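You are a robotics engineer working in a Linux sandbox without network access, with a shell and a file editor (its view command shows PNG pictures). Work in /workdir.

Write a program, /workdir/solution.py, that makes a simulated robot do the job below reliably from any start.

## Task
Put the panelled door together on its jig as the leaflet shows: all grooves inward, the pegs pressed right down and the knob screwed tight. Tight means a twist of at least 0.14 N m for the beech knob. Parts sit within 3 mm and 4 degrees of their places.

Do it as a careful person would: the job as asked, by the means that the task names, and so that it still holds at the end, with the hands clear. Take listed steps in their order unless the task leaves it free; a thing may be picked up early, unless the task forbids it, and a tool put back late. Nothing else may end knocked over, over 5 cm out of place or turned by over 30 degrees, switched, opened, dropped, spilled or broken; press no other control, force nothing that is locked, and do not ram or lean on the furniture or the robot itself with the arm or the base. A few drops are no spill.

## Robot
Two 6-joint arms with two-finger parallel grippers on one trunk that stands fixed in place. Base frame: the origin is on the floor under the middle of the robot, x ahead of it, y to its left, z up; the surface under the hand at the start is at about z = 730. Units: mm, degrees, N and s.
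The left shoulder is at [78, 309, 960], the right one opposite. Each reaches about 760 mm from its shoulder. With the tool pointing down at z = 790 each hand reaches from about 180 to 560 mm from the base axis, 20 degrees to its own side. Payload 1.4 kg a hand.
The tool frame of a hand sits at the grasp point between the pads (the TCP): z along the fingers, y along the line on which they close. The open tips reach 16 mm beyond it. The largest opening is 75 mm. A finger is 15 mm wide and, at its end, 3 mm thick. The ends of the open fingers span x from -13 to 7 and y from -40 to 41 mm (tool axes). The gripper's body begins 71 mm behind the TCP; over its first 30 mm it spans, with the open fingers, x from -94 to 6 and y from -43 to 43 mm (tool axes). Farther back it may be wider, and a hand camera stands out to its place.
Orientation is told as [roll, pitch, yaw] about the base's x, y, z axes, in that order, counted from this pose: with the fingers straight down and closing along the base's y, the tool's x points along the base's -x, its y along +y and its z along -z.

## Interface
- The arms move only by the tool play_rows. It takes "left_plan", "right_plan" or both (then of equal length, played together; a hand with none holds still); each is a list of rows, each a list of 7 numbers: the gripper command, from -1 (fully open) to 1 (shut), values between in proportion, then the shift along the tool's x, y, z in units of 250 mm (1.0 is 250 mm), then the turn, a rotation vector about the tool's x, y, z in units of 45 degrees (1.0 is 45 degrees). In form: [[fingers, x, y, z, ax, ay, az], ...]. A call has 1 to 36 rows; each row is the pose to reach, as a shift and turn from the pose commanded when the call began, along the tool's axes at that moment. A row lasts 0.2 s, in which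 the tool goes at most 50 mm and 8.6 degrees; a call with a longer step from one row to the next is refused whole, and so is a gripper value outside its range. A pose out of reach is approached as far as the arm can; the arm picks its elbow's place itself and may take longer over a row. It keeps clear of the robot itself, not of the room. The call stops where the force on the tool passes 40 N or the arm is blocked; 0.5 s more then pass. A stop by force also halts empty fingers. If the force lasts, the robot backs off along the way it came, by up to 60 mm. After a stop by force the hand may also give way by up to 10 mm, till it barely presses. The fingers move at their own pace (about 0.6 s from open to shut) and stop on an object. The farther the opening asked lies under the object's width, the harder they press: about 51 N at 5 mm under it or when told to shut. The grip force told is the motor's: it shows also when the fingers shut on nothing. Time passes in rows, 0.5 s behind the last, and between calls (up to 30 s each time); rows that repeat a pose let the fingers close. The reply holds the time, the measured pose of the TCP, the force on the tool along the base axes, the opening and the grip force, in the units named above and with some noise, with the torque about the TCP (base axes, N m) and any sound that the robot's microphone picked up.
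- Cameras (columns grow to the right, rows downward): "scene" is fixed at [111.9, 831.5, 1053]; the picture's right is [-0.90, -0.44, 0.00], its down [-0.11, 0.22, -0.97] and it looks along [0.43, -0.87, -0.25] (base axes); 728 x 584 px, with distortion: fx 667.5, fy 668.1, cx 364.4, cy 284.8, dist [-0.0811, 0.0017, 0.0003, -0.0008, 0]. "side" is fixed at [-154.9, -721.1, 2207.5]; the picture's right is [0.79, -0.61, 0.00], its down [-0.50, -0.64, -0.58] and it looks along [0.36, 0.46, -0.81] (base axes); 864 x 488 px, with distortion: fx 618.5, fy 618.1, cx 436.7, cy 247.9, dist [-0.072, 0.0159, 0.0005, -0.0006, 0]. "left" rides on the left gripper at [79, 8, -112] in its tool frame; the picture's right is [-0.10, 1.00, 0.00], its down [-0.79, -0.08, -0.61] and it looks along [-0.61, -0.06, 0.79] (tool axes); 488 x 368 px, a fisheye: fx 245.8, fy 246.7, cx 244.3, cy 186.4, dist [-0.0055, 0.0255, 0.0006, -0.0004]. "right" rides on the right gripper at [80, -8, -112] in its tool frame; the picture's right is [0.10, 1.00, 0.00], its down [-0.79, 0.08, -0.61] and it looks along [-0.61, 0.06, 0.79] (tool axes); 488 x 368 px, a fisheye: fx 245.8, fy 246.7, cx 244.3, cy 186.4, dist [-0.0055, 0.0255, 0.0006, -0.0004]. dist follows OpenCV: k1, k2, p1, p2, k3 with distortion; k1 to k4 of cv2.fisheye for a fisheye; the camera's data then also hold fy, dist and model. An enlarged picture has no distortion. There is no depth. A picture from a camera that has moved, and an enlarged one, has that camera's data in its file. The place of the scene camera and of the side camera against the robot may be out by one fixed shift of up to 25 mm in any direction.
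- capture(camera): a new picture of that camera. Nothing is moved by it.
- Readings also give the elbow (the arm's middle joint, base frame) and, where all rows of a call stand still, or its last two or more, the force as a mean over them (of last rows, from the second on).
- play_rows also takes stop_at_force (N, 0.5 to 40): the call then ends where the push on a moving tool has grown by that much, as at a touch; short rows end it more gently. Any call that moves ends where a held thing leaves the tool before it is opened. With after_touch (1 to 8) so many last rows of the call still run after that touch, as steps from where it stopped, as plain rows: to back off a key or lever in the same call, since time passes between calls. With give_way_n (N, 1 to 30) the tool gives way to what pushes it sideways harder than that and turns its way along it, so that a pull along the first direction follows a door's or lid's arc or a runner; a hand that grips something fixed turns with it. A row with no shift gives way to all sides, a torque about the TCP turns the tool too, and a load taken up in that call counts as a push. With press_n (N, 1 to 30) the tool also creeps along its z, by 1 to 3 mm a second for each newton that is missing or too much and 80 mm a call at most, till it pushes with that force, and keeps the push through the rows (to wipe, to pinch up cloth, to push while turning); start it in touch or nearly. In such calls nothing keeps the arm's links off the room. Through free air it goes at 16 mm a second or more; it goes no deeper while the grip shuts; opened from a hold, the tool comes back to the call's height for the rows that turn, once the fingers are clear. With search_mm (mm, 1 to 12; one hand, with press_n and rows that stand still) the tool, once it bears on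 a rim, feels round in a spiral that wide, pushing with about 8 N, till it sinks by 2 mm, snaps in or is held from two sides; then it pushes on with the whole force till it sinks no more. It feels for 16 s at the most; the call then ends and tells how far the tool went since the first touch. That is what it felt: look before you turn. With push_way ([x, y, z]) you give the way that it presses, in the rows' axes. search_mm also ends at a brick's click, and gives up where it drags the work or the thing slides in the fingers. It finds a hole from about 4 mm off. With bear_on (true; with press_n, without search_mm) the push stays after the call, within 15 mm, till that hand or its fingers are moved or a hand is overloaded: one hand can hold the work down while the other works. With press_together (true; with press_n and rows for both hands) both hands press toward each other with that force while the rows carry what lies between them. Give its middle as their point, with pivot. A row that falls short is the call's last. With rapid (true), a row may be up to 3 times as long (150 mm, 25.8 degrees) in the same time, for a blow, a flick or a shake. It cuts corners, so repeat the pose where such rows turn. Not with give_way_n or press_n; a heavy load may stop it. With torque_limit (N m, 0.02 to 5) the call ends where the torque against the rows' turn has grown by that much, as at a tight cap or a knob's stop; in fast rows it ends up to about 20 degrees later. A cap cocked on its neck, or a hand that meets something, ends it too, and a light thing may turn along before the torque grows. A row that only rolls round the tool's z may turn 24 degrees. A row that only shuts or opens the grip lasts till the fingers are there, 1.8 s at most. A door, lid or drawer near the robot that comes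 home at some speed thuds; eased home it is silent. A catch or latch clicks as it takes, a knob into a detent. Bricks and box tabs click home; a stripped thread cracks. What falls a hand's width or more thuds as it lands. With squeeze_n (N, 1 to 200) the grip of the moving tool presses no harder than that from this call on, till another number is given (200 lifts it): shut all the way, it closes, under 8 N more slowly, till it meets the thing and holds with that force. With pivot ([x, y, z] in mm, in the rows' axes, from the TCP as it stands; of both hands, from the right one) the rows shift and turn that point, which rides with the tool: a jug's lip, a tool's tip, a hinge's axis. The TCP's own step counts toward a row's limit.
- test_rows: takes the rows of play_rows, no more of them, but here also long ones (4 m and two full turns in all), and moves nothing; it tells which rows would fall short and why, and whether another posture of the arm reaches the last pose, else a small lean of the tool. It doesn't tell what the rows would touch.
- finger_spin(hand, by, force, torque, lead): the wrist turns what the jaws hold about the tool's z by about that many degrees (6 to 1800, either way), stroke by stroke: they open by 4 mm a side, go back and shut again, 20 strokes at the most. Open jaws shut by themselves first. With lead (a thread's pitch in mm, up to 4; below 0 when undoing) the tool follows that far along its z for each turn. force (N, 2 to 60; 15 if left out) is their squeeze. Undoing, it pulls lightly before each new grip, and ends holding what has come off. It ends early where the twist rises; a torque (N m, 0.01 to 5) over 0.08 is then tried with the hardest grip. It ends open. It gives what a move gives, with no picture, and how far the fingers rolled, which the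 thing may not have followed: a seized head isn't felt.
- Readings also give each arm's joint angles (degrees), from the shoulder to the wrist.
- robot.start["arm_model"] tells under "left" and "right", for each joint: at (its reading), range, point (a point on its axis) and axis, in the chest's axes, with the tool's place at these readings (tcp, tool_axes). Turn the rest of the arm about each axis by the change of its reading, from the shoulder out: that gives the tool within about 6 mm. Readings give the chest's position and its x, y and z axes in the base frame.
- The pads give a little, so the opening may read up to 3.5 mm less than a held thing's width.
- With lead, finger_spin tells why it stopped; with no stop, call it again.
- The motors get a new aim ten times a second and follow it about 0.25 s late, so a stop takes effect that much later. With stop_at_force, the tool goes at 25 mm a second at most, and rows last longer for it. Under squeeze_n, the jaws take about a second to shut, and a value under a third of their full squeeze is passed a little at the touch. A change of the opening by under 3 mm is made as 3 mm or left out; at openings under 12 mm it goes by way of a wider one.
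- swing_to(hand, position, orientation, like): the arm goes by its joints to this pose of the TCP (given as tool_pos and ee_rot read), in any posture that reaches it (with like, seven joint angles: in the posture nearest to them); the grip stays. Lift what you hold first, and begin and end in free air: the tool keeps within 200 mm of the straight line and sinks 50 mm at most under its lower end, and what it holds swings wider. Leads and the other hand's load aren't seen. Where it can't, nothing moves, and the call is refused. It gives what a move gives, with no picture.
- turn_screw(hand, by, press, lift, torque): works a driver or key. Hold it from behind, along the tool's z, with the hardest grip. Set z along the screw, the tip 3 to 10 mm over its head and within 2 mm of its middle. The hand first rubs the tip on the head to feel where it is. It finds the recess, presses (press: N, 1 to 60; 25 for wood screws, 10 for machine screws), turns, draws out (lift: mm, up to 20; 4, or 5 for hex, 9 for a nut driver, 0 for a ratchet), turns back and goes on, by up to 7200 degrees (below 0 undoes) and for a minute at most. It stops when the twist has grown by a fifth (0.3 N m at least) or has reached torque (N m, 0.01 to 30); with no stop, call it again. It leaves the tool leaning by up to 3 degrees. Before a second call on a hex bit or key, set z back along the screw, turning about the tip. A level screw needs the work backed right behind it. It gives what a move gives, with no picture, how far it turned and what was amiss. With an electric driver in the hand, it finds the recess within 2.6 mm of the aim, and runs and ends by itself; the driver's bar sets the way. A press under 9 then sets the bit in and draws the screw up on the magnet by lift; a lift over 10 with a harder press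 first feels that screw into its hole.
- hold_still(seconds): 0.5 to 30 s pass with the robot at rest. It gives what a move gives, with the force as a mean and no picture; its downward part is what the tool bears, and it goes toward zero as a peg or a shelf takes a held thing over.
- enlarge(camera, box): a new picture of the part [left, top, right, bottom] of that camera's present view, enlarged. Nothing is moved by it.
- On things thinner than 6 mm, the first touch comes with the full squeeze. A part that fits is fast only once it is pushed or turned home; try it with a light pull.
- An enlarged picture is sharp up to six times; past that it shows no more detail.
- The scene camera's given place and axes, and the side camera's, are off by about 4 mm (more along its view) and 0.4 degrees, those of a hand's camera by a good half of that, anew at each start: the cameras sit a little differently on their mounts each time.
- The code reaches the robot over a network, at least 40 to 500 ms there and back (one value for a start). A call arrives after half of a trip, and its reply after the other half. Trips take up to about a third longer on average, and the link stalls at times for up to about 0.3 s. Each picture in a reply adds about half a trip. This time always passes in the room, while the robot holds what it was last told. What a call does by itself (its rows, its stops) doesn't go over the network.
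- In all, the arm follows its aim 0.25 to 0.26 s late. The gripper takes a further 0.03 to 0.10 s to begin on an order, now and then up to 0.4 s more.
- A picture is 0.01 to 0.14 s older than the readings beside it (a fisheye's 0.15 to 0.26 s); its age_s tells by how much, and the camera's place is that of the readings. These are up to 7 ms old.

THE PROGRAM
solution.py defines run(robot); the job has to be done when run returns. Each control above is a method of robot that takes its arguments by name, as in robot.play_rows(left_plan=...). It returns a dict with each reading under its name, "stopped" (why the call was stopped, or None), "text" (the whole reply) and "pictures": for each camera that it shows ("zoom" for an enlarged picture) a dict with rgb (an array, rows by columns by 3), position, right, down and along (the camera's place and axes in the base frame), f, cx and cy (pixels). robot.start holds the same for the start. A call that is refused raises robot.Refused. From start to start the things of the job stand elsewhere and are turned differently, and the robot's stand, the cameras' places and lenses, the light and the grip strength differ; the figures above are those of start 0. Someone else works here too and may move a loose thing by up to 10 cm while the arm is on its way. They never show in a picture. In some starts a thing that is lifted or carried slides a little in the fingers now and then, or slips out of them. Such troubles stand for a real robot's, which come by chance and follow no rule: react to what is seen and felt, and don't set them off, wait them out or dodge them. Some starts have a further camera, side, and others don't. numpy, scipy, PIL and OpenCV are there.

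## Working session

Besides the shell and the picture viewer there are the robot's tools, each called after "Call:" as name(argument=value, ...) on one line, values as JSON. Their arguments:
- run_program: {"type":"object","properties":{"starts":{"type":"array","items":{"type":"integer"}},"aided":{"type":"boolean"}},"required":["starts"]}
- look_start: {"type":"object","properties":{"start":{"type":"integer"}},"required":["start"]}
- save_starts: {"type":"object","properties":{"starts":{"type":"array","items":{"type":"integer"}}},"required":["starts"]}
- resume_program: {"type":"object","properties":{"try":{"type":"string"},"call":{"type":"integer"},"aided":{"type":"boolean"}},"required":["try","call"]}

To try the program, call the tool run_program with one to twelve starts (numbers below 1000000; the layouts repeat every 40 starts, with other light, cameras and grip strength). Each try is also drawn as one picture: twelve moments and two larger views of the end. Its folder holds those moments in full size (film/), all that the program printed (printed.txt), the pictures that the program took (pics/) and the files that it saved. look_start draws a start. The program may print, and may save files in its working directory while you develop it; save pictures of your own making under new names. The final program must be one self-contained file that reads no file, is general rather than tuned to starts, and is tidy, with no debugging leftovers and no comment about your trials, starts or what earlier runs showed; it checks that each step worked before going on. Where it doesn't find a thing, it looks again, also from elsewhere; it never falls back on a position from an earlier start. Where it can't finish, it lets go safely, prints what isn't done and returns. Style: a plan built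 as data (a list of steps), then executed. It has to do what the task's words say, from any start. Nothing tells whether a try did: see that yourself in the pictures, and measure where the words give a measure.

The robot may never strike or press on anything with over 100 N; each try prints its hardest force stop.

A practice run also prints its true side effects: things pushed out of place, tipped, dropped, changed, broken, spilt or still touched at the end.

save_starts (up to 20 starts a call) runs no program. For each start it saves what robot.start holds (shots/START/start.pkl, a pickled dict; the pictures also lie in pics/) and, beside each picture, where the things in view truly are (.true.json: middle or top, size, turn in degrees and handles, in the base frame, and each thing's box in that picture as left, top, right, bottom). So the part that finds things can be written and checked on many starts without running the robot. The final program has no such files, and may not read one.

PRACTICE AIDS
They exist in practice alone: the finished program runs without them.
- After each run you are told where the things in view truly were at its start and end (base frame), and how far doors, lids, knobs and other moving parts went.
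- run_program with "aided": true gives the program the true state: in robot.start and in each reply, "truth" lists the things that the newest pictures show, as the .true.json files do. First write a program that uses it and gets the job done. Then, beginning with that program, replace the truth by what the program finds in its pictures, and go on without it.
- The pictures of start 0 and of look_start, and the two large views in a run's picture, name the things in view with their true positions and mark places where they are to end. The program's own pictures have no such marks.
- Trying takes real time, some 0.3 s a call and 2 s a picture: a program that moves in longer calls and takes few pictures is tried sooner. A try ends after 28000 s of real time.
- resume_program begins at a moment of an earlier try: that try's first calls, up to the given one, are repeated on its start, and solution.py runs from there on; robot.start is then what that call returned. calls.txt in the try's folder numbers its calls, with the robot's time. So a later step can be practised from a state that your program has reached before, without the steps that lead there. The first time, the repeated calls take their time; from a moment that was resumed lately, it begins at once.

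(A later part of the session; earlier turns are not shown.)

Call:
run_program(starts=[184,167,179,173,181,163,170,169,171,174,180,160])

```text
start 184: the program ran to its end; ended at 933 s after 372 calls; force stops 0; side effects: none; picture: runs/044_start184/film.png
truly, at the start (base frame, mm): knob stile middle [632.0, -45.0, 766.0], turned -90.0 degrees; end rail middle [547.0, 177.0, 760.0], turned -90.0 degrees; end rail middle [547.0, 317.0, 760.0], turned -90.0 degrees; middle rail middle [547.0, 247.0, 760.0], turned -90.0 degrees; long muntin middle [409.0, 245.0, 760.0], turned -90.0 degrees; short muntin middle [347.0, 225.0, 760.0], turned -90.0 degrees; long panel middle [613.0, -330.0, 759.0], turned -90.0 degrees; short panel middle [437.0, -277.0, 759.0], turned -90.0 degrees; long panel middle [526.0, -330.0, 759.0], turned -90.0 degrees; short panel middle [437.0, -394.0, 759.0], turned -90.0 degrees; walnut peg middle [357.0, -250.0, 769.0], turned -90.0 degrees; walnut peg middle [357.0, -288.0, 769.0], turned -90.0 degrees; walnut peg middle [357.0, -326.0, 769.0], turned -90.0 degrees; walnut peg middle [357.0, -364.0, 769.0], turned -90.0 degrees; beech knob middle [357.0, -417.0, 765.0], turned -90.0 degrees; door jig board middle [485.0, -45.0, 747.0], turned -90.0 degrees
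truly, at the end (base frame, mm): knob stile middle [632.0, -45.0, 766.0], turned -90.0 degrees; end rail middle [473.0, 94.0, 760.0], turned 91.0 degrees; end rail middle [474.0, -185.0, 760.0], turned -90.0 degrees; middle rail middle [474.0, -19.0, 760.0], turned -90.0 degrees; long muntin middle [393.0, 229.0, 760.0], turned -90.0 degrees; short muntin middle [346.0, 225.0, 760.0], turned -89.0 degrees; long panel middle [613.0, -330.0, 759.0], turned -90.0 degrees; short panel middle [437.0, -277.0, 759.0], turned -90.0 degrees; long panel middle [512.0, -101.0, 759.0], turned 89.0 degrees; short panel middle [512.0, 37.0, 759.0], turned 91.0 degrees; walnut peg middle [357.0, -250.0, 769.0], turned -90.0 degrees; walnut peg middle [357.0, -288.0, 769.0], turned -90.0 degrees; walnut peg middle [357.0, -326.0, 769.0], turned -90.0 degrees; walnut peg middle [357.0, -364.0, 769.0], turned -90.0 degrees; beech knob middle [357.0, -417.0, 765.0], turned -90.0 degrees; door jig board middle [485.0, -45.0, 747.0], turned -90.0 degrees
[369 926s] long muntin: no hand can take the long muntin to its place. Trying again.
[372 933s] long muntin: no hand can take the long muntin to its place. Trying again.
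[372 933s] TROUBLE no hand can take the long muntin to its place
[372 933s] SNAP 
real 1319 s 0@0 1@0 2@14 3@60 4@104 5@146 6@199

start 167: the program ran to its end; ended at 1787 s after 772 calls; force stops 0; side effects: none; picture: runs/044_start167/film.png
truly, at the start (base frame, mm): knob stile middle [632.0, 5.0, 766.0], turned -90.0 degrees; end rail middle [547.0, 227.0, 760.0], turned -90.0 degrees; end rail middle [547.0, 367.0, 760.0], turned -90.0 degrees; middle rail middle [547.0, 297.0, 760.0], turned -90.0 degrees; long muntin middle [409.0, 295.0, 760.0], turned -90.0 degrees; short muntin middle [347.0, 275.0, 760.0], turned -90.0 degrees; long panel middle [613.0, -280.0, 759.0], turned -90.0 degrees; short panel middle [437.0, -227.0, 759.0], turned -90.0 degrees; long panel middle [526.0, -280.0, 759.0], turned -90.0 degrees; short panel middle [437.0, -344.0, 759.0], turned -90.0 degrees; walnut peg middle [357.0, -200.0, 769.0], turned -90.0 degrees; walnut peg middle [357.0, -238.0, 769.0], turned -90.0 degrees; walnut peg middle [357.0, -276.0, 769.0], turned -90.0 degrees; walnut peg middle [357.0, -314.0, 769.0], turned -90.0 degrees; beech knob middle [357.0, -367.0, 765.0], turned -90.0 degrees; door jig board middle [485.0, 5.0, 747.0], turned -90.0 degrees
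truly, at the end (base frame, mm): knob stile middle [391.0, 10.0, 766.0], turned -90.0 degrees; end rail middle [471.0, -133.0, 760.0], turned -92.0 degrees; end rail middle [473.0, 148.0, 760.0], turned 88.0 degrees; middle rail middle [473.0, 34.0, 760.0], turned -92.0 degrees; long muntin middle [473.0, -49.0, 760.0], turned -91.0 degrees; short muntin middle [474.0, 89.0, 760.0], turned -91.0 degrees; long panel middle [435.0, -47.0, 759.0], turned -91.0 degrees; short panel middle [512.0, 88.0, 759.0], turned 89.0 degrees; long panel middle [511.0, -50.0, 759.0], turned -90.0 degrees; short panel middle [436.0, 91.0, 759.0], turned 89.0 degrees; walnut peg middle [394.0, 148.0, 770.0], turned -60.0 degrees; walnut peg middle [550.0, -133.0, 770.0], turned 165.0 degrees; walnut peg middle [551.0, 143.0, 770.0], turned 90.0 degrees; walnut peg middle [393.0, -128.0, 770.0], turned -61.0 degrees; beech knob middle [391.0, 36.0, 785.0], turned -137.0 degrees; door jig board middle [485.0, 5.0, 747.0], turned -90.0 degrees
[754 1736s]   !! play_rows stopped in row 22 (left hand): the held thing left the tool; the commanded pose is now the measured one None
[754 1736s] knob screwed tight: the left arm was stopped in row 22 (left hand): the held thing left the tool; the commanded pose is now the measured one. Trying again.
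[755 1737s]   !! swing_to stopped (left hand): the held thing left the tool; the commanded pose is now the measured one None
[763 1762s]   !! play_rows stopped in row 21 (left hand): the held thing left the tool; the commanded pose is now the measured one None
[763 1762s] knob screwed tight: the left arm was stopped in row 21 (left hand): the held thing left the tool; the commanded pose is now the measured one. Trying again.
[772 1787s]   !! play_rows stopped in row 14 (left hand): the held thing left the tool; the commanded pose is now the measured one None
[772 1787s] TROUBLE the left arm was stopped in row 14 (left hand): the held thing left the tool; the commanded pose is now the measured one
[772 1787s] SNAP 
real 2293 s 0@0 1@6 2@17 3@60 4@85 5@127 6@189 7@236 8@297 9@333 10@373 11@430 12@489 13@525 14@577 15@612 16@653

start 179: the program ran to its end; ended at 1454 s after 534 calls; force stops 0; side effects: door front stile is still touched; picture: runs/044_start179/film.png
truly, at the start (base frame, mm): knob stile middle [632.0, 5.0, 766.0], turned -90.0 degrees; end rail middle [547.0, 227.0, 760.0], turned -90.0 degrees; end rail middle [547.0, 367.0, 760.0], turned -90.0 degrees; middle rail middle [547.0, 297.0, 760.0], turned -90.0 degrees; long muntin middle [409.0, 295.0, 760.0], turned -90.0 degrees; short muntin middle [347.0, 275.0, 760.0], turned -90.0 degrees; long panel middle [613.0, -280.0, 759.0], turned -90.0 degrees; short panel middle [437.0, -227.0, 759.0], turned -90.0 degrees; long panel middle [526.0, -280.0, 759.0], turned -90.0 degrees; short panel middle [437.0, -344.0, 759.0], turned -90.0 degrees; walnut peg middle [357.0, -200.0, 769.0], turned -90.0 degrees; walnut peg middle [357.0, -238.0, 769.0], turned -90.0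 degrees; walnut peg middle [357.0, -276.0, 769.0], turned -90.0 degrees; walnut peg middle [357.0, -314.0, 769.0], turned -90.0 degrees; beech knob middle [357.0, -367.0, 765.0], turned -90.0 degrees; door jig board middle [485.0, 5.0, 747.0], turned -90.0 degrees
truly, at the end (base frame, mm): knob stile middle [487.0, 241.0, 773.0], turned 2.0 degrees; end rail middle [474.0, -135.0, 760.0], turned -90.0 degrees; end rail middle [474.0, 145.0, 760.0], turned 90.0 degrees; middle rail middle [474.0, 32.0, 760.0], turned -90.0 degrees; long muntin middle [474.0, -51.0, 760.0], turned 90.0 degrees; short muntin middle [475.0, 88.0, 760.0], turned -90.0 degrees; long panel middle [435.0, -50.0, 759.0], turned 90.0 degrees; short panel middle [513.0, 88.0, 759.0], turned 90.0 degrees; long panel middle [512.0, -51.0, 759.0], turned 90.0 degrees; short panel middle [436.0, 88.0, 759.0], turned 90.0 degrees; walnut peg middle [357.0, -200.0, 769.0], turned -90.0 degrees; walnut peg middle [357.0, -238.0, 769.0], turned -90.0 degrees; walnut peg middle [357.0, -276.0, 769.0], turned -90.0 degrees; walnut peg middle [357.0, -314.0, 769.0], turned -90.0 degrees; beech knob middle [357.0, -367.0, 765.0], turned -90.0 degrees; door jig board middle [485.0, 5.0, 747.0], turned -90.0 degrees
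[512 1403s] knob stile: the knob stile does not come down at its place. Trying again.
[523 1431s] knob stile: the knob stile does not come down at its place. Trying again.
[534 1453s] TROUBLE the knob stile does not come down at its place
[534 1453s] SNAP 
real 1970 s 0@0 1@0 2@13 3@56 4@82 5@125 6@190 7@245 8@295 9@366 10@406

start 173: the program ran to its end; ended at 967 s after 434 calls; force stops 0; side effects: none; picture: runs/044_start173/film.png
truly, at the start (base frame, mm): knob stile middle [482.0, 5.0, 766.0], turned -90.0 degrees; end rail middle [397.0, 227.0, 760.0], turned -90.0 degrees; end rail middle [397.0, 367.0, 760.0], turned -90.0 degrees; middle rail middle [397.0, 297.0, 760.0], turned -90.0 degrees; long muntin middle [259.0, 295.0, 760.0], turned -90.0 degrees; short muntin middle [197.0, 275.0, 760.0], turned -90.0 degrees; long panel middle [463.0, -280.0, 759.0], turned -90.0 degrees; short panel middle [287.0, -227.0, 759.0], turned -90.0 degrees; long panel middle [376.0, -280.0, 759.0], turned -90.0 degrees; short panel middle [287.0, -344.0, 759.0], turned -90.0 degrees; walnut peg middle [207.0, -200.0, 769.0], turned -90.0 degrees; walnut peg middle [207.0, -238.0, 769.0], turned -90.0 degrees; walnut peg middle [207.0, -276.0, 769.0], turned -90.0 degrees; walnut peg middle [207.0, -314.0, 769.0], turned -90.0 degrees; beech knob middle [207.0, -367.0, 765.0], turned -90.0 degrees; door jig board middle [335.0, 5.0, 747.0], turned -90.0 degrees
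truly, at the end (base frame, mm): knob stile middle [482.0, 5.0, 766.0], turned -90.0 degrees; end rail middle [323.0, -136.0, 760.0], turned -89.0 degrees; end rail middle [323.0, 145.0, 760.0], turned 89.0 degrees; middle rail middle [323.0, 32.0, 760.0], turned -91.0 degrees; long muntin middle [324.0, -53.0, 760.0], turned 90.0 degrees; short muntin middle [324.0, 88.0, 760.0], turned -90.0 degrees; long panel middle [463.0, -280.0, 759.0], turned -90.0 degrees; short panel middle [362.0, 87.0, 759.0], turned -90.0 degrees; long panel middle [362.0, -52.0, 759.0], turned 91.0 degrees; short panel middle [286.0, 88.0, 759.0], turned -91.0 degrees; walnut peg middle [207.0, -200.0, 769.0], turned -90.0 degrees; walnut peg middle [207.0, -238.0, 769.0], turned -90.0 degrees; walnut peg middle [207.0, -276.0, 769.0], turned -90.0 degrees; walnut peg middle [207.0, -314.0, 769.0], turned -90.0 degrees; beech knob middle [207.0, -367.0, 765.0], turned -90.0 degrees; door jig board middle [335.0, 5.0, 747.0], turned -90.0 degrees
[432 960s] second long panel: no hand can take the long panel to its place. Trying again.
[434 967s] second long panel: no hand can take the long panel to its place. Trying again.
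[434 967s] TROUBLE no hand can take the long panel to its place
[434 967s] SNAP 
real 1454 s 0@0 1@0 2@12 3@36 4@63 5@109 6@152 7@223 8@320 9@370

start 181: the program ran to its end; ended at 2199 s after 913 calls; force stops 0; side effects: none; picture: runs/044_start181/film.png
truly, at the start (base frame, mm): knob stile middle [482.0, 105.0, 766.0], turned -90.0 degrees; end rail middle [397.0, 327.0, 760.0], turned -90.0 degrees; end rail middle [397.0, 467.0, 760.0], turned -90.0 degrees; middle rail middle [397.0, 397.0, 760.0], turned -90.0 degrees; long muntin middle [259.0, 395.0, 760.0], turned -90.0 degrees; short muntin middle [197.0, 375.0, 760.0], turned -90.0 degrees; long panel middle [463.0, -180.0, 759.0], turned -90.0 degrees; short panel middle [287.0, -127.0, 759.0], turned -90.0 degrees; long panel middle [376.0, -180.0, 759.0], turned -90.0 degrees; short panel middle [287.0, -244.0, 759.0], turned -90.0 degrees; walnut peg middle [207.0, -100.0, 769.0], turned -90.0 degrees; walnut peg middle [207.0, -138.0, 769.0], turned -90.0 degrees; walnut peg middle [207.0, -176.0, 769.0], turned -90.0 degrees; walnut peg middle [207.0, -214.0, 769.0], turned -90.0 degrees; beech knob middle [207.0, -267.0, 765.0], turned -90.0 degrees; door jig board middle [335.0, 105.0, 747.0], turned -90.0 degrees
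truly, at the end (base frame, mm): knob stile middle [240.0, 112.0, 766.0], turned -90.0 degrees; end rail middle [321.0, -32.0, 760.0], turned -92.0 degrees; end rail middle [323.0, 248.0, 760.0], turned 88.0 degrees; middle rail middle [322.0, 135.0, 760.0], turned -92.0 degrees; long muntin middle [323.0, 53.0, 760.0], turned 89.0 degrees; short muntin middle [323.0, 190.0, 760.0], turned 88.0 degrees; long panel middle [285.0, 54.0, 759.0], turned 89.0 degrees; short panel middle [362.0, 189.0, 759.0], turned -91.0 degrees; long panel middle [361.0, 51.0, 759.0], turned -91.0 degrees; short panel middle [285.0, 192.0, 759.0], turned 88.0 degrees; walnut peg middle [244.0, 249.0, 770.0], turned -75.0 degrees; walnut peg middle [401.0, 243.0, 770.0], turned -136.0 degrees; walnut peg middle [400.0, -33.0, 770.0], turned -148.0 degrees; walnut peg middle [242.0, -26.0, 770.0], turned -62.0 degrees; beech knob middle [241.0, 138.0, 785.0], turned -84.0 degrees; door jig board middle [335.0, 105.0, 747.0], turned -90.0 degrees
out of reach, approached as far as the arm can: row 1 (row 1: the arm would meet the robot's body; short by 36.0 mm and 1.0 degrees)
[452 1002s]   !! left hand out of reach, approached as far as the arm can: row 1 (row 1: the arm would meet the robot's body; short by 35.0 mm and 1.0 degrees)
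[456 1009s]   !! left hand out of reach, approached as far as the arm can: row 1 (row 1: the arm would meet the robot's body; short by 6.0 mm and 0.0 degrees)
[459 1015s]   !! left hand out of reach, approached as far as the arm can: row 4 (row 4: the arm would meet the robot's body; short by 9.0 mm and 1.0 degrees)
[462 1018s]   !! left hand out of reach, approached as far as the arm can: row 1 (row 1: the arm would meet the robot's body; short by 4.0 mm and 0.0 degrees)
[464 1020s]   !! left hand out of reach, approached as far as the arm can: row 1 (row 1: the arm would meet the robot's body; short by 37.0 mm and 1.0 degrees)
[466 1023s]   !! left hand out of reach, approached as far as the arm can: row 1 (row 1: the arm would meet the robot's body; short by 37.0 mm and 1.0 degrees)
[470 1029s]   !! left hand out of reach, approached as far as the arm can: row 1 (row 1: the arm would meet the robot's body; short by 8.0 mm and 0.0 degrees)
[470 1029s] short muntin: the short muntin could not be taken. Trying again.
[473 1035s]   !! left hand out of reach, approached as far as the arm can: row 4 (row 4: the arm would meet the robot's body; short by 8.0 mm and 1.0 degrees)
[895 2139s]   !! play_rows stopped in row 6 (left hand): the held thing left the tool; the commanded pose is now the measured one None
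[895 2139s] knob screwed tight: the left arm was stopped in row 6 (left hand): the held thing left the tool; the commanded pose is now the measured one. Trying again.
[904 2169s]   !! play_rows stopped in row 22 (left hand): the held thing left the tool; the commanded pose is now the measured one None
[904 2169s] knob screwed tight: the left arm was stopped in row 22 (left hand): the held thing left the tool; the commanded pose is now the measured one. Trying again.
[913 2199s]   !! play_rows stopped in row 22 (left hand): the held thing left the tool; the commanded pose is now the measured one None
[913 2199s] TROUBLE the left arm was stopped in row 22 (left hand): the held thing left the tool; the commanded pose is now the measured one
[913 2199s] SNAP 
real 2723 s 0@0 1@0 2@13 3@42 4@76 5@118 6@161 7@206 8@252 9@526 10@577 11@634 12@679 13@710 14@734 15@758 16@793

start 163: the program ran to its end; ended at 876 s after 339 calls; force stops 0; side effects: door long muntin is still touched; picture: runs/044_start163/film.png
truly, at the start (base frame, mm): knob stile middle [532.0, -45.0, 766.0], turned -90.0 degrees; end rail middle [447.0, 177.0, 760.0], turned -90.0 degrees; end rail middle [447.0, 317.0, 760.0], turned -90.0 degrees; middle rail middle [447.0, 247.0, 760.0], turned -90.0 degrees; long muntin middle [309.0, 245.0, 760.0], turned -90.0 degrees; short muntin middle [247.0, 225.0, 760.0], turned -90.0 degrees; long panel middle [513.0, -330.0, 759.0], turned -90.0 degrees; short panel middle [337.0, -277.0, 759.0], turned -90.0 degrees; long panel middle [426.0, -330.0, 759.0], turned -90.0 degrees; short panel middle [337.0, -394.0, 759.0], turned -90.0 degrees; walnut peg middle [257.0, -250.0, 769.0], turned -90.0 degrees; walnut peg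 middle [257.0, -288.0, 769.0], turned -90.0 degrees; walnut peg middle [257.0, -326.0, 769.0], turned -90.0 degrees; walnut peg middle [257.0, -364.0, 769.0], turned -90.0 degrees; beech knob middle [257.0, -417.0, 765.0], turned -90.0 degrees; door jig board middle [385.0, -45.0, 747.0], turned -90.0 degrees
truly, at the end (base frame, mm): knob stile middle [532.0, -45.0, 766.0], turned -90.0 degrees; end rail middle [373.0, -186.0, 760.0], turned -89.0 degrees; end rail middle [374.0, 95.0, 760.0], turned 90.0 degrees; middle rail middle [373.0, -18.0, 760.0], turned -91.0 degrees; long muntin middle [284.0, -97.0, 766.0], turned -90.0 degrees; short muntin middle [239.0, 224.0, 760.0], turned -85.0 degrees; long panel middle [513.0, -330.0, 759.0], turned -90.0 degrees; short panel middle [337.0, -277.0, 759.0], turned -90.0 degrees; long panel middle [412.0, -101.0, 759.0], turned 90.0 degrees; short panel middle [412.0, 38.0, 759.0], turned 90.0 degrees; walnut peg middle [257.0, -250.0, 769.0], turned -90.0 degrees; walnut peg middle [257.0, -288.0, 769.0], turned -90.0 degrees; walnut peg middle [257.0, -326.0, 769.0], turned -90.0 degrees; walnut peg middle [257.0, -364.0, 769.0], turned -90.0 degrees; beech knob middle [257.0, -417.0, 765.0], turned -90.0 degrees; door jig board middle [385.0, -45.0, 747.0], turned -90.0 degrees
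[41 167s]   !! play_rows stopped in row 8 (right hand): the held thing left the tool; the commanded pose is now the measured one None
[42 169s] right end rail: the end rail slipped out of the fingers. Trying again.
[211 581s]   !! play_rows stopped in row 7 (right hand): the held thing left the tool; the commanded pose is now the measured one None
[212 583s] first long panel: the long panel slipped out of the fingers. Trying again.
[283 755s] long muntin: the long muntin does not come down at its place. Trying again.
[311 816s] long muntin: the long muntin does not come down at its place. Trying again.
[339 876s] TROUBLE the long muntin does not come down at its place
[339 876s] SNAP 
real 1299 s 0@0 1@0 2@12 3@71 4@101 5@147 6@203

start 170: the program ran to its end; ended at 1467 s after 657 calls; force stops 0; side effects: none; picture: runs/044_start170/film.png
truly, at the start (base frame, mm): knob stile middle [532.0, 105.0, 766.0], turned -90.0 degrees; end rail middle [447.0, 327.0, 760.0], turned -90.0 degrees; end rail middle [447.0, 467.0, 760.0], turned -90.0 degrees; middle rail middle [447.0, 397.0, 760.0], turned -90.0 degrees; long muntin middle [309.0, 395.0, 760.0], turned -90.0 degrees; short muntin middle [247.0, 375.0, 760.0], turned -90.0 degrees; long panel middle [513.0, -180.0, 759.0], turned -90.0 degrees; short panel middle [337.0, -127.0, 759.0], turned -90.0 degrees; long panel middle [426.0, -180.0, 759.0], turned -90.0 degrees; short panel middle [337.0, -244.0, 759.0], turned -90.0 degrees; walnut peg middle [257.0, -100.0, 769.0], turned -90.0 degrees; walnut peg middle [257.0, -138.0, 769.0], turned -90.0 degrees; walnut peg middle [257.0, -176.0, 769.0], turned -90.0 degrees; walnut peg middle [257.0, -214.0, 769.0], turned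 -90.0 degrees; beech knob middle [257.0, -267.0, 765.0], turned -90.0 degrees; door jig board middle [385.0, 105.0, 747.0], turned -90.0 degrees
truly, at the end (base frame, mm): knob stile middle [292.0, 106.0, 766.0], turned -90.0 degrees; end rail middle [373.0, -35.0, 760.0], turned -90.0 degrees; end rail middle [374.0, 245.0, 760.0], turned 90.0 degrees; middle rail middle [374.0, 131.0, 760.0], turned -90.0 degrees; long muntin middle [374.0, 49.0, 760.0], turned 90.0 degrees; short muntin middle [374.0, 187.0, 760.0], turned 90.0 degrees; long panel middle [336.0, 49.0, 759.0], turned -90.0 degrees; short panel middle [412.0, 187.0, 759.0], turned -90.0 degrees; long panel middle [412.0, 49.0, 759.0], turned -90.0 degrees; short panel middle [336.0, 187.0, 759.0], turned -90.0 degrees; walnut peg middle [296.0, 244.0, 770.0], turned -105.0 degrees; walnut peg middle [452.0, 242.0, 770.0], turned -144.0 degrees; walnut peg middle [295.0, -32.0, 770.0], turned -75.0 degrees; walnut peg middle [452.0, -34.0, 770.0], turned 180.0 degrees; beech knob middle [293.0, 132.0, 785.0], turned -134.0 degrees; door jig board middle [385.0, 105.0, 747.0], turned -90.0 degrees
[649 1444s] The knob is tight at 0.28 N m.
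[656 1460s] SNAP 
real 2011 s 0@0 1@0 2@13 3@37 4@60 5@102 6@144 7@192 8@230 9@270 10@307 11@355 12@426 13@458 14@492 15@515 16@538 17@557 18@650 19@652

start 169: the program ran to its end; ended at 1160 s after 545 calls; force stops 0; side effects: none; picture: runs/044_start169/film.png
truly, at the start (base frame, mm): knob stile middle [582.0, 55.0, 766.0], turned -90.0 degrees; end rail middle [497.0, 277.0, 760.0], turned -90.0 degrees; end rail middle [497.0, 417.0, 760.0], turned -90.0 degrees; middle rail middle [497.0, 347.0, 760.0], turned -90.0 degrees; long muntin middle [359.0, 345.0, 760.0], turned -90.0 degrees; short muntin middle [297.0, 325.0, 760.0], turned -90.0 degrees; long panel middle [563.0, -230.0, 759.0], turned -90.0 degrees; short panel middle [387.0, -177.0, 759.0], turned -90.0 degrees; long panel middle [476.0, -230.0, 759.0], turned -90.0 degrees; short panel middle [387.0, -294.0, 759.0], turned -90.0 degrees; walnut peg middle [307.0, -150.0, 769.0], turned -90.0 degrees; walnut peg middle [307.0, -188.0, 769.0], turned -90.0 degrees; walnut peg middle [307.0, -226.0, 769.0], turned -90.0 degrees; walnut peg middle [307.0, -264.0, 769.0], turned -90.0 degrees; beech knob middle [307.0, -317.0, 765.0], turned -90.0 degrees; door jig board middle [435.0, 55.0, 747.0], turned -90.0 degrees
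truly, at the end (base frame, mm): knob stile middle [342.0, 56.0, 766.0], turned -90.0 degrees; end rail middle [423.0, -85.0, 760.0], turned -90.0 degrees; end rail middle [424.0, 195.0, 760.0], turned 90.0 degrees; middle rail middle [423.0, 81.0, 760.0], turned -90.0 degrees; long muntin middle [424.0, -1.0, 760.0], turned 90.0 degrees; short muntin middle [424.0, 137.0, 760.0], turned 90.0 degrees; long panel middle [385.0, 0.0, 759.0], turned 90.0 degrees; short panel middle [463.0, 137.0, 759.0], turned -90.0 degrees; long panel middle [462.0, -1.0, 759.0], turned -90.0 degrees; short panel middle [386.0, 138.0, 759.0], turned 90.0 degrees; walnut peg middle [346.0, 194.0, 770.0], turned -147.0 degrees; walnut peg middle [502.0, 193.0, 770.0], turned 167.0 degrees; walnut peg middle [345.0, -82.0, 770.0], turned -74.0 degrees; walnut peg middle [307.0, -264.0, 769.0], turned -90.0 degrees; beech knob middle [307.0, -317.0, 765.0], turned -90.0 degrees; door jig board middle [435.0, 55.0, 747.0], turned -90.0 degrees
[545 1160s] right peg of the knob stile: the peg is not right down. Trying again.
[545 1160s] right peg of the knob stile: the peg is not right down. Trying again.
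[545 1160s] TROUBLE the peg is not right down
[545 1160s] SNAP 
real 1702 s 0@0 1@0 2@13 3@37 4@60 5@102 6@145 7@250 8@300 9@339 10@378 11@413 12@440 13@476

start 171: the program ran to its end; ended at 1982 s after 824 calls; force stops 0; side effects: none; picture: runs/044_start171/film.png
truly, at the start (base frame, mm): knob stile middle [582.0, 5.0, 766.0], turned -90.0 degrees; end rail middle [497.0, 227.0, 760.0], turned -90.0 degrees; end rail middle [497.0, 367.0, 760.0], turned -90.0 degrees; middle rail middle [497.0, 297.0, 760.0], turned -90.0 degrees; long muntin middle [359.0, 295.0, 760.0], turned -90.0 degrees; short muntin middle [297.0, 275.0, 760.0], turned -90.0 degrees; long panel middle [563.0, -280.0, 759.0], turned -90.0 degrees; short panel middle [387.0, -227.0, 759.0], turned -90.0 degrees; long panel middle [476.0, -280.0, 759.0], turned -90.0 degrees; short panel middle [387.0, -344.0, 759.0], turned -90.0 degrees; walnut peg middle [307.0, -200.0, 769.0], turned -90.0 degrees; walnut peg middle [307.0, -238.0, 769.0], turned -90.0 degrees; walnut peg middle [307.0, -276.0, 769.0], turned -90.0 degrees; walnut peg middle [307.0, -314.0, 769.0], turned -90.0 degrees; beech knob middle [307.0, -367.0, 765.0], turned -90.0 degrees; door jig board middle [435.0, 5.0, 747.0], turned -90.0 degrees
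truly, at the end (base frame, mm): knob stile middle [342.0, 6.0, 766.0], turned -90.0 degrees; end rail middle [423.0, -134.0, 760.0], turned -90.0 degrees; end rail middle [423.0, 146.0, 760.0], turned 90.0 degrees; middle rail middle [423.0, 32.0, 760.0], turned -90.0 degrees; long muntin middle [424.0, -50.0, 760.0], turned -90.0 degrees; short muntin middle [424.0, 87.0, 760.0], turned -90.0 degrees; long panel middle [386.0, -50.0, 759.0], turned 90.0 degrees; short panel middle [462.0, 87.0, 759.0], turned -90.0 degrees; long panel middle [462.0, -51.0, 759.0], turned -90.0 degrees; short panel middle [386.0, 88.0, 759.0], turned 90.0 degrees; walnut peg middle [449.0, 218.0, 755.0], turned -88.0 degrees; walnut peg middle [345.0, 144.0, 770.0], turned -168.0 degrees; walnut peg middle [307.0, -276.0, 769.0], turned -90.0 degrees; walnut peg middle [307.0, -314.0, 769.0], turned -90.0 degrees; beech knob middle [307.0, -367.0, 765.0], turned -90.0 degrees; hinge stile middle [504.0, 5.0, 760.0], turned -90.0 degrees
[533 1342s] knob stile: the knob stile sticks. Trying again.
[759 1852s] left peg of the hinge stile: the peg is not right down. Trying again.
[792 1918s] left peg of the hinge stile: the peg is not right down. Trying again.
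[824 1981s] TROUBLE the peg is not right down
[824 1981s] SNAP 
real 2441 s 0@0 1@0 2@13 3@54 4@81 5@123 6@170 7@253 8@298 9@338 10@373 11@428 12@629

start 174: the program ran to its end; ended at 1954 s after 750 calls; force stops 0; side effects: none; picture: runs/044_start174/film.png
truly, at the start (base frame, mm): knob stile middle [582.0, 105.0, 766.0], turned -90.0 degrees; end rail middle [497.0, 327.0, 760.0], turned -90.0 degrees; end rail middle [497.0, 467.0, 760.0], turned -90.0 degrees; middle rail middle [497.0, 397.0, 760.0], turned -90.0 degrees; long muntin middle [359.0, 395.0, 760.0], turned -90.0 degrees; short muntin middle [297.0, 375.0, 760.0], turned -90.0 degrees; long panel middle [563.0, -180.0, 759.0], turned -90.0 degrees; short panel middle [387.0, -127.0, 759.0], turned -90.0 degrees; long panel middle [476.0, -180.0, 759.0], turned -90.0 degrees; short panel middle [387.0, -244.0, 759.0], turned -90.0 degrees; walnut peg middle [307.0, -100.0, 769.0], turned -90.0 degrees; walnut peg middle [307.0, -138.0, 769.0], turned -90.0 degrees; walnut peg middle [307.0, -176.0, 769.0], turned -90.0 degrees; walnut peg middle [307.0, -214.0, 769.0], turned -90.0 degrees; beech knob middle [307.0, -267.0, 765.0], turned -90.0 degrees; door jig board middle [435.0, 105.0, 747.0], turned -90.0 degrees
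truly, at the end (base frame, mm): knob stile middle [342.0, 105.0, 766.0], turned -90.0 degrees; end rail middle [423.0, -35.0, 760.0], turned -90.0 degrees; end rail middle [424.0, 246.0, 760.0], turned 90.0 degrees; middle rail middle [424.0, 132.0, 760.0], turned -90.0 degrees; long muntin middle [424.0, 50.0, 760.0], turned 90.0 degrees; short muntin middle [424.0, 188.0, 760.0], turned 90.0 degrees; long panel middle [385.0, 50.0, 759.0], turned 90.0 degrees; short panel middle [462.0, 187.0, 759.0], turned -90.0 degrees; long panel middle [462.0, 49.0, 759.0], turned -90.0 degrees; short panel middle [386.0, 188.0, 759.0], turned -90.0 degrees; walnut peg middle [346.0, 243.0, 770.0], turned 48.0 degrees; walnut peg middle [502.0, 243.0, 770.0], turned 136.0 degrees; walnut peg middle [345.0, -33.0, 770.0], turned -79.0 degrees; walnut peg middle [502.0, -33.0, 770.0], turned 30.0 degrees; beech knob middle [342.0, 131.0, 785.0], turned 59.0 degrees; door jig board middle [435.0, 105.0, 747.0], turned -90.0 degrees
[728 1892s] The knob is tight at 0.26 N m.
[749 1946s] SNAP 
real 2505 s 0@0 1@0 2@13 3@39 4@62 5@105 6@149 7@203 8@244 9@282 10@335 11@375 12@466 13@502 14@541 15@565 16@597 17@622 18@729 19@745

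start 180: the program ran to its end; ended at 2098 s after 778 calls; force stops 0; side effects: none; picture: runs/044_start180/film.png
truly, at the start (base frame, mm): knob stile middle [532.0, 55.0, 766.0], turned -90.0 degrees; end rail middle [447.0, 277.0, 760.0], turned -90.0 degrees; end rail middle [447.0, 417.0, 760.0], turned -90.0 degrees; middle rail middle [447.0, 347.0, 760.0], turned -90.0 degrees; long muntin middle [309.0, 345.0, 760.0], turned -90.0 degrees; short muntin middle [247.0, 325.0, 760.0], turned -90.0 degrees; long panel middle [513.0, -230.0, 759.0], turned -90.0 degrees; short panel middle [337.0, -177.0, 759.0], turned -90.0 degrees; long panel middle [426.0, -230.0, 759.0], turned -90.0 degrees; short panel middle [337.0, -294.0, 759.0], turned -90.0 degrees; walnut peg middle [257.0, -150.0, 769.0], turned -90.0 degrees; walnut peg middle [257.0, -188.0, 769.0], turned -90.0 degrees; walnut peg middle [257.0, -226.0, 769.0], turned -90.0 degrees; walnut peg middle [257.0, -264.0, 769.0], turned -90.0 degrees; beech knob middle [257.0, -317.0, 765.0], turned -90.0 degrees; door jig board middle [385.0, 55.0, 747.0], turned -90.0 degrees
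truly, at the end (base frame, mm): knob stile middle [533.0, 53.0, 766.0], turned -90.0 degrees; end rail middle [373.0, -84.0, 760.0], turned -91.0 degrees; end rail middle [373.0, 195.0, 760.0], turned 90.0 degrees; middle rail middle [374.0, 81.0, 760.0], turned -90.0 degrees; long muntin middle [374.0, 0.0, 760.0], turned 90.0 degrees; short muntin middle [374.0, 137.0, 760.0], turned 90.0 degrees; long panel middle [336.0, 0.0, 759.0], turned -90.0 degrees; short panel middle [412.0, 137.0, 759.0], turned -90.0 degrees; long panel middle [412.0, -1.0, 759.0], turned -90.0 degrees; short panel middle [336.0, 137.0, 759.0], turned -90.0 degrees; walnut peg middle [257.0, -150.0, 769.0], turned -90.0 degrees; walnut peg middle [257.0, -188.0, 769.0], turned -90.0 degrees; walnut peg middle [257.0, -226.0, 769.0], turned -90.0 degrees; walnut peg middle [257.0, -264.0, 769.0], turned -90.0 degrees; beech knob middle [257.0, -317.0, 765.0], turned -90.0 degrees; hinge stile middle [455.0, 55.0, 760.0], turned -90.0 degrees
[501 1375s] knob stile: the knob stile could not be taken. Trying again.
[637 1733s] knob stile: the knob stile could not be taken. Trying again.
[778 2098s] TROUBLE the knob stile could not be taken
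[778 2098s] SNAP 
real 2324 s 0@0 1@0 2@13 3@40 4@63 5@108 6@152 7@196 8@246 9@289 10@325

start 160: the program ran to its end; ended at 1912 s after 751 calls; force stops 0; side effects: none; picture: runs/044_start160/film.png
truly, at the start (base frame, mm): knob stile middle [632.0, 55.0, 766.0], turned -90.0 degrees; end rail middle [547.0, 277.0, 760.0], turned -90.0 degrees; end rail middle [547.0, 417.0, 760.0], turned -90.0 degrees; middle rail middle [547.0, 347.0, 760.0], turned -90.0 degrees; long muntin middle [409.0, 345.0, 760.0], turned -90.0 degrees; short muntin middle [347.0, 325.0, 760.0], turned -90.0 degrees; long panel middle [613.0, -230.0, 759.0], turned -90.0 degrees; short panel middle [437.0, -177.0, 759.0], turned -90.0 degrees; long panel middle [526.0, -230.0, 759.0], turned -90.0 degrees; short panel middle [437.0, -294.0, 759.0], turned -90.0 degrees; walnut peg middle [357.0, -150.0, 769.0], turned -90.0 degrees; walnut peg middle [357.0, -188.0, 769.0], turned -90.0 degrees; walnut peg middle [357.0, -226.0, 769.0], turned -90.0 degrees; walnut peg middle [357.0, -264.0, 769.0], turned -90.0 degrees; beech knob middle [357.0, -317.0, 765.0], turned -90.0 degrees; door jig board middle [485.0, 55.0, 747.0], turned -90.0 degrees
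truly, at the end (base frame, mm): knob stile middle [392.0, 55.0, 766.0], turned -90.0 degrees; end rail middle [473.0, -84.0, 760.0], turned -90.0 degrees; end rail middle [474.0, 195.0, 760.0], turned 90.0 degrees; middle rail middle [474.0, 81.0, 760.0], turned -90.0 degrees; long muntin middle [474.0, -1.0, 760.0], turned 90.0 degrees; short muntin middle [474.0, 137.0, 760.0], turned 90.0 degrees; long panel middle [436.0, -1.0, 759.0], turned -90.0 degrees; short panel middle [512.0, 137.0, 759.0], turned -90.0 degrees; long panel middle [512.0, -1.0, 759.0], turned -90.0 degrees; short panel middle [436.0, 137.0, 759.0], turned -90.0 degrees; walnut peg middle [396.0, 193.0, 770.0], turned 77.0 degrees; walnut peg middle [552.0, 193.0, 770.0], turned -37.0 degrees; walnut peg middle [395.0, -83.0, 770.0], turned -76.0 degrees; walnut peg middle [552.0, -83.0, 770.0], turned 169.0 degrees; beech knob middle [392.0, 81.0, 785.0], turned -151.0 degrees
[729 1842s] The knob is tight at 0.29 N m.
[750 1904s] SNAP 
real 2449 s 0@0 1@0 2@14 3@42 4@67 5@110 6@169 7@221 8@258 9@297 10@331 11@388 12@470 13@506 14@542 15@577 16@616 17@636 18@730 19@745
```

```bash
cd /workdir; sed -n '/===== 7/,$p' runs/044_start184/trace.txt | cut -c1-190 | head -50
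```

```text
[309 796s] ===== 7 long muntin
[309 796s] > push end rail at[-91.  144.4] by[ 0.  -4.4]
[313 810s]  look l (-85.9 172.1 44.6|-0.6 -0.5 0.4) corr [ 0.4  0.1 -0.1] er:51/0.94/0.9 F(-12.1 142.4 -0.0|0.0 0.0 178.6) [ 0.3 -0.3 -0.3] 0.0
[320 826s]  look l (-90.6 169.2 45.1|0.7 0.4 0.1) corr [ 0.3 -0.9 -0.4] er:51/0.94/0.8 F(-12.0 138.7 -0.0|0.0 0.0 -178.5) [-0.5 -0.2  0.8] 0.0
[320 826s] < push True
[320 826s] > push end rail at[-91.  136.7] by[0.  3.3]
[323 830s]  look l (-88.3 107.3 46.4|-0.1 -0.3 0.2) corr [0.6 1.  0.2] er:58/0.97/0.8 sm:57/0.82/0.5 F(-12.1 138.6 -0.0|0.0 0.0 -178.4) [-0.8  0.6  0.4] 0.0
[328 842s]  look l (-91.5 111.4 42.5|0.5 0.7 0.3) corr [ 0.   0.  -0.6] er:56/0.98/0.8 F(-11.9 142.2 -0.0|0.0 0.0 178.9) [ 1.3 -1.  -0.6] 0.0
[328 842s] < push True
[328 842s] > push end rail at[-90.9 143.8] by[ 0.  -3.8]
[331 846s]  look l (-90.6 171.9 39.6|0.3 0.3 -0.0) corr [-0.4 -0.6 -0. ] er:49/0.96/0.9 F(-11.9 142.2 -0.0|0.0 0.0 178.8) [ 0.1  0.1 -0.6] 0.0
[337 860s]  look l (-90.6 169.7 45.6|0.0 0.3 0.2) corr [ 0.2 -0.4  0. ] er:51/1.00/1.0 F(-12.1 138.5 -0.0|0.0 0.0 -178.4) [-0.2  1.  -0.6] 0.0
[337 860s] < push True
[337 860s] > push end rail at[-91.1 136.2] by[0.  3.8]
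[340 864s]  look l (-87.9 107.6 44.9|-0.1 -0.1 0.3) corr [0.5 0.9 0.3] er:58/0.93/0.8 lp:31/0.74/0.7 F(-12.1 138.4 -0.0|0.0 0.0 -178.3) [0.5 0.6 0.9] 0.0
[345 876s]  look l (-90.2 112.6 41.1|0.3 0.3 0.2) corr [ 0.3  0.4 -0.5] er:56/0.95/0.8 F(-12.1 142.3 -0.0|0.0 0.0 178.7) [0.7 0.3 0.5] 0.0
[345 876s] < push True
[345 876s] > push end rail at[-91.1 144.1] by[ 0.  -4.1]
[348 880s]  look l (-90.1 171.5 40.6|0.3 0.3 -0.2) corr [-0.4 -1.  -0.1] er:50/0.96/0.9 F(-12.0 142.3 -0.0|0.0 0.0 178.6) [ 0.8 -0.4 -0.8] 0.0
[353 892s]  look l (-89.6 169.3 46.2|0.5 -0.1 0.2) corr [-0.2  0.  -0.1] er:51/0.98/0.9 F(-12.0 139.2 -0.0|0.0 0.0 -178.9) [ 0.8 -1.  -0.2] 0.0
[353 892s] < push True
[353 892s] > pick long muntin left off-14 tilt-24
[356 902s]  look l (-77.0 307.5 50.1|-23.8 -0.2 -89.7) corr [ 0.  -0.2  0.3] lm:107/0.98/0.9 F(-76.3 290.4 0.0|0.0 0.0 90.1) [-0.8 -0.1  0. ] 49.2
[359 910s] < pick True
[360 910s]  look l (-77.5 307.6 48.6|-23.8 0.2 -89.7) corr [-0.2  0.1  0. ] lm:47/0.96/0.9 L(-77.7 291.3 26.8|0.7 0.4 -89.7) [ 0.8  0.4 -0.3] 29.4
[360 910s] > put_down long muntin left off-14 tilt-24
[362 914s]  look l (-90.5 292.5 32.6|-24.2 -0.1 -89.8) corr [-0.3  0.6 -0.1] lm:57/1.00/1.0 L(-90.5 275.9 11.6|-0.2 0.0 -89.6) [-1.4 -0.2 -1. ] 29.4
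[364 917s]  look l (-90.8 291.5 22.2|-23.8 -0.0 -90.3) corr [ 0.2  0.3 -0.1] lm:57/0.98/0.9 L(-90.9 275.0 1.1|0.2 0.0 -90.0) [-0.9 -0.2 -1.1] 29.4
[365 921s] > release long muntin left off-14 tilt-24
[369 926s]  look l (-94.7 292.0 49.9|-23.7 0.4 -90.1) corr [ 0.2 -0.6  0.1] lm:107/0.97/0.9 F(-92.3 274.4 0.0|0.0 0.0 -89.9) [-2.1 -0.3 -0.6] 49.4
[369 926s] long muntin: no hand can take the long muntin to its place. Trying again.
[372 933s] long muntin: no hand can take the long muntin to its place. Trying again.
[372 933s] TROUBLE no hand can take the long muntin to its place
[372 933s] SNAP 
```

```bash
cd /workdir; sed -n '/===== 10/,$p' runs/044_start173/trace.txt | cut -c1-190 | head -30; echo; sed -n '/===== 11/,$p' runs/044_start180/trace.txt | cut -c1-190 | head -36
```

```text
[423 941s] ===== 10 second long panel
[423 941s] > push middle rail at[-91.1  23.1] by[0.  2.9]
[426 948s]  look l (-86.2 -7.5 44.5|-0.2 7.8 -0.3) corr [-0.3 -0.7 -0.2] mr:32/0.94/1.0 F(-11.9 24.4 0.0|0.0 0.0 1.1) [ 0.1 -0.1  0.3] 0.0
[432 960s]  look l (-83.2 -2.0 44.0|-0.2 8.1 0.1) corr [ 0.5  0.3 -0.2] mr:31/0.90/0.9 F(-11.6 27.4 0.0|0.0 0.0 -0.8) [-0.6 -0.1  0.1] 0.0
[432 960s] < push True
[432 960s] second long panel: no hand can take the long panel to its place. Trying again.
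[434 967s] second long panel: no hand can take the long panel to its place. Trying again.
[434 967s] TROUBLE no hand can take the long panel to its place
[434 967s] SNAP 

[363 1010s] ===== 11 knob stile
[363 1010s] > push end rail at[-90.6 141.5] by[ 0.  -1.5]
[367 1026s]  look l (-86.3 172.9 42.2|-0.1 -0.4 0.3) corr [ 0.9  0.6 -0.2] ks:35/0.74/0.9 er:44/0.98/0.9 F(-11.3 141.1 -0.0|0.0 0.0 179.8) [ 0.9  0.  -0.3] 0.0
[374 1043s]  look l (-89.6 170.0 46.2|0.6 0.1 -0.1) corr [ 0.1 -0.  -0.1] ks:33/0.73/0.9 er:44/0.93/0.8 F(-11.3 139.5 -0.0|0.0 0.0 -179.3) [ 0.4  0.1 -0.5] 0.0
[374 1043s] < push True
[374 1043s] > push end rail at[-90.3 138.5] by[0.  1.5]
[377 1051s]  look l (-90.2 111.9 42.1|0.2 -0.1 -89.9) corr [ 0.3  0.2 -0.2] er:66/1.00/1.0 F(-11.5 139.7 -0.0|0.0 0.0 -179.1) [-1.   1.  -0.9] 0.0
[384 1068s]  look l (-90.8 113.1 43.7|-0.0 0.1 -89.7) corr [-0.   0.3 -0.1] er:73/0.99/1.0 F(-11.9 141.3 -0.0|0.0 0.0 179.4) [-1.  -0.2 -0.3] 0.0
[384 1068s] < push True
[384 1068s] > push end rail at[-90.9 142.1] by[ 0.  -2.1]
[387 1076s]  look l (-87.2 170.6 41.7|0.0 -0.2 -0.2) corr [0.7 0.1 0.1] ks:34/0.76/0.9 er:43/0.98/0.8 F(-11.6 141.3 -0.0|0.0 0.0 179.4) [0.7 0.2 0.2] 0.0
[393 1091s]  look l (-86.0 170.3 45.6|0.5 0.0 0.2) corr [ 0.3  0.2 -0.1] er:43/1.00/1.0 F(-11.3 139.3 -0.0|0.0 0.0 -179.3) [-0.7 -0.3 -0.8] 0.0
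[393 1091s] < push True
[393 1091s] > push end rail at[-90.3 138.3] by[0.  1.7]
[396 1099s]  look l (-89.3 111.7 43.3|-0.1 -0.4 -89.8) corr [ 0.3  0.3 -0.3] er:67/1.00/1.0 F(-11.5 139.6 -0.0|0.0 0.0 -179.2) [0.1 0.8 0. ] 0.0
[402 1115s]  look l (-88.9 111.2 45.7|-0.0 -0.1 -90.1) corr [-0.3  0.2 -0.2] er:70/0.96/0.9 F(-11.8 141.0 -0.0|0.0 0.0 179.4) [ 0.5 -1.2 -0.7] 0.0
[402 1115s] < push True
[402 1115s] > push end rail at[-90.8 141.8] by[ 0.  -1.8]
[405 1123s]  look l (-87.2 170.4 42.4|0.1 -0.0 -0.3) corr [ 0.5 -0.4  0.2] ks:34/0.79/0.9 er:43/0.98/0.8 sp:24/0.79/0.8 F(-11.6 141.1 -0.0|0.0 0.0 179.4) [0.6 0.7 0.6] 0.0
[410 1136s]  look l (-88.2 171.2 47.2|0.2 -0.1 0.0) corr [ 0.4 -0.2  0.1] er:43/0.98/0.9 F(-11.2 139.5 -0.0|0.0 0.0 -179.3) [-1.1  0.1  0.4] 0.0
[410 1136s] < push True
[410 1136s] > push end rail at[-90.2 138.5] by[0.  1.5]
[413 1144s]  look l (-91.4 112.8 42.1|0.1 0.1 -89.6) corr [ 0.4  0.5 -0.2] er:67/0.99/1.0 F(-11.4 139.6 -0.0|0.0 0.0 -179.1) [-0.4  0.  -0.4] 0.0
[420 1162s]  look l (-90.3 109.9 44.3|-0.3 -0.2 -89.9) corr [-0.2  0.  -0.1] er:70/0.99/1.0 F(-11.8 140.8 -0.0|0.0 0.0 179.6) [0.2 0.9 0.2] 0.0
[420 1162s] < push True
[420 1162s] > push end rail at[-90.8 141.3] by[ 0.  -1.3]
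[423 1170s]  look l (-87.1 169.4 41.8|0.0 -0.2 -0.1) corr [ 0.2 -0.5  0.1] ks:35/0.77/0.9 er:43/0.98/0.8 F(-11.5 141.0 -0.0|0.0 0.0 179.6) [ 0.8  0.8 -0.3] 0.0
[429 1184s]  look l (-84.4 170.6 46.0|0.1 -0.4 -0.2) corr [-0.   0.2  0.1] er:44/0.98/0.9 F(-11.3 139.5 -0.0|0.0 0.0 -179.4) [ 0.4 -0.4  0.4] 0.0
[429 1184s] < push True
[429 1184s] > pick knob stile left off26 tilt8
[432 1198s]  look l (146.0 -29.4 61.2|3.8 -7.1 -149.4) corr [ 0.2 -0.1 -0.1] ks:185/0.79/0.6 F(147.2 -0.6 0.0|0.0 0.0 -90.0) [ 1.  -0.8  0.1] 26.0
[438 1215s] < pick False
[438 1215s] > pick knob stile left off26 tilt8
[441 1221s]  look l (146.0 -29.9 64.9|3.8 -7.1 -149.9) corr [-0.2 -0.4  0.1] ks:186/0.83/0.7 F(147.3 -0.4 0.0|0.0 0.0 -90.0) [-2.1  1.4  1.1] 26.0
[447 1238s] < pick False
[447 1238s] > pick knob stile left off26 tilt8
```

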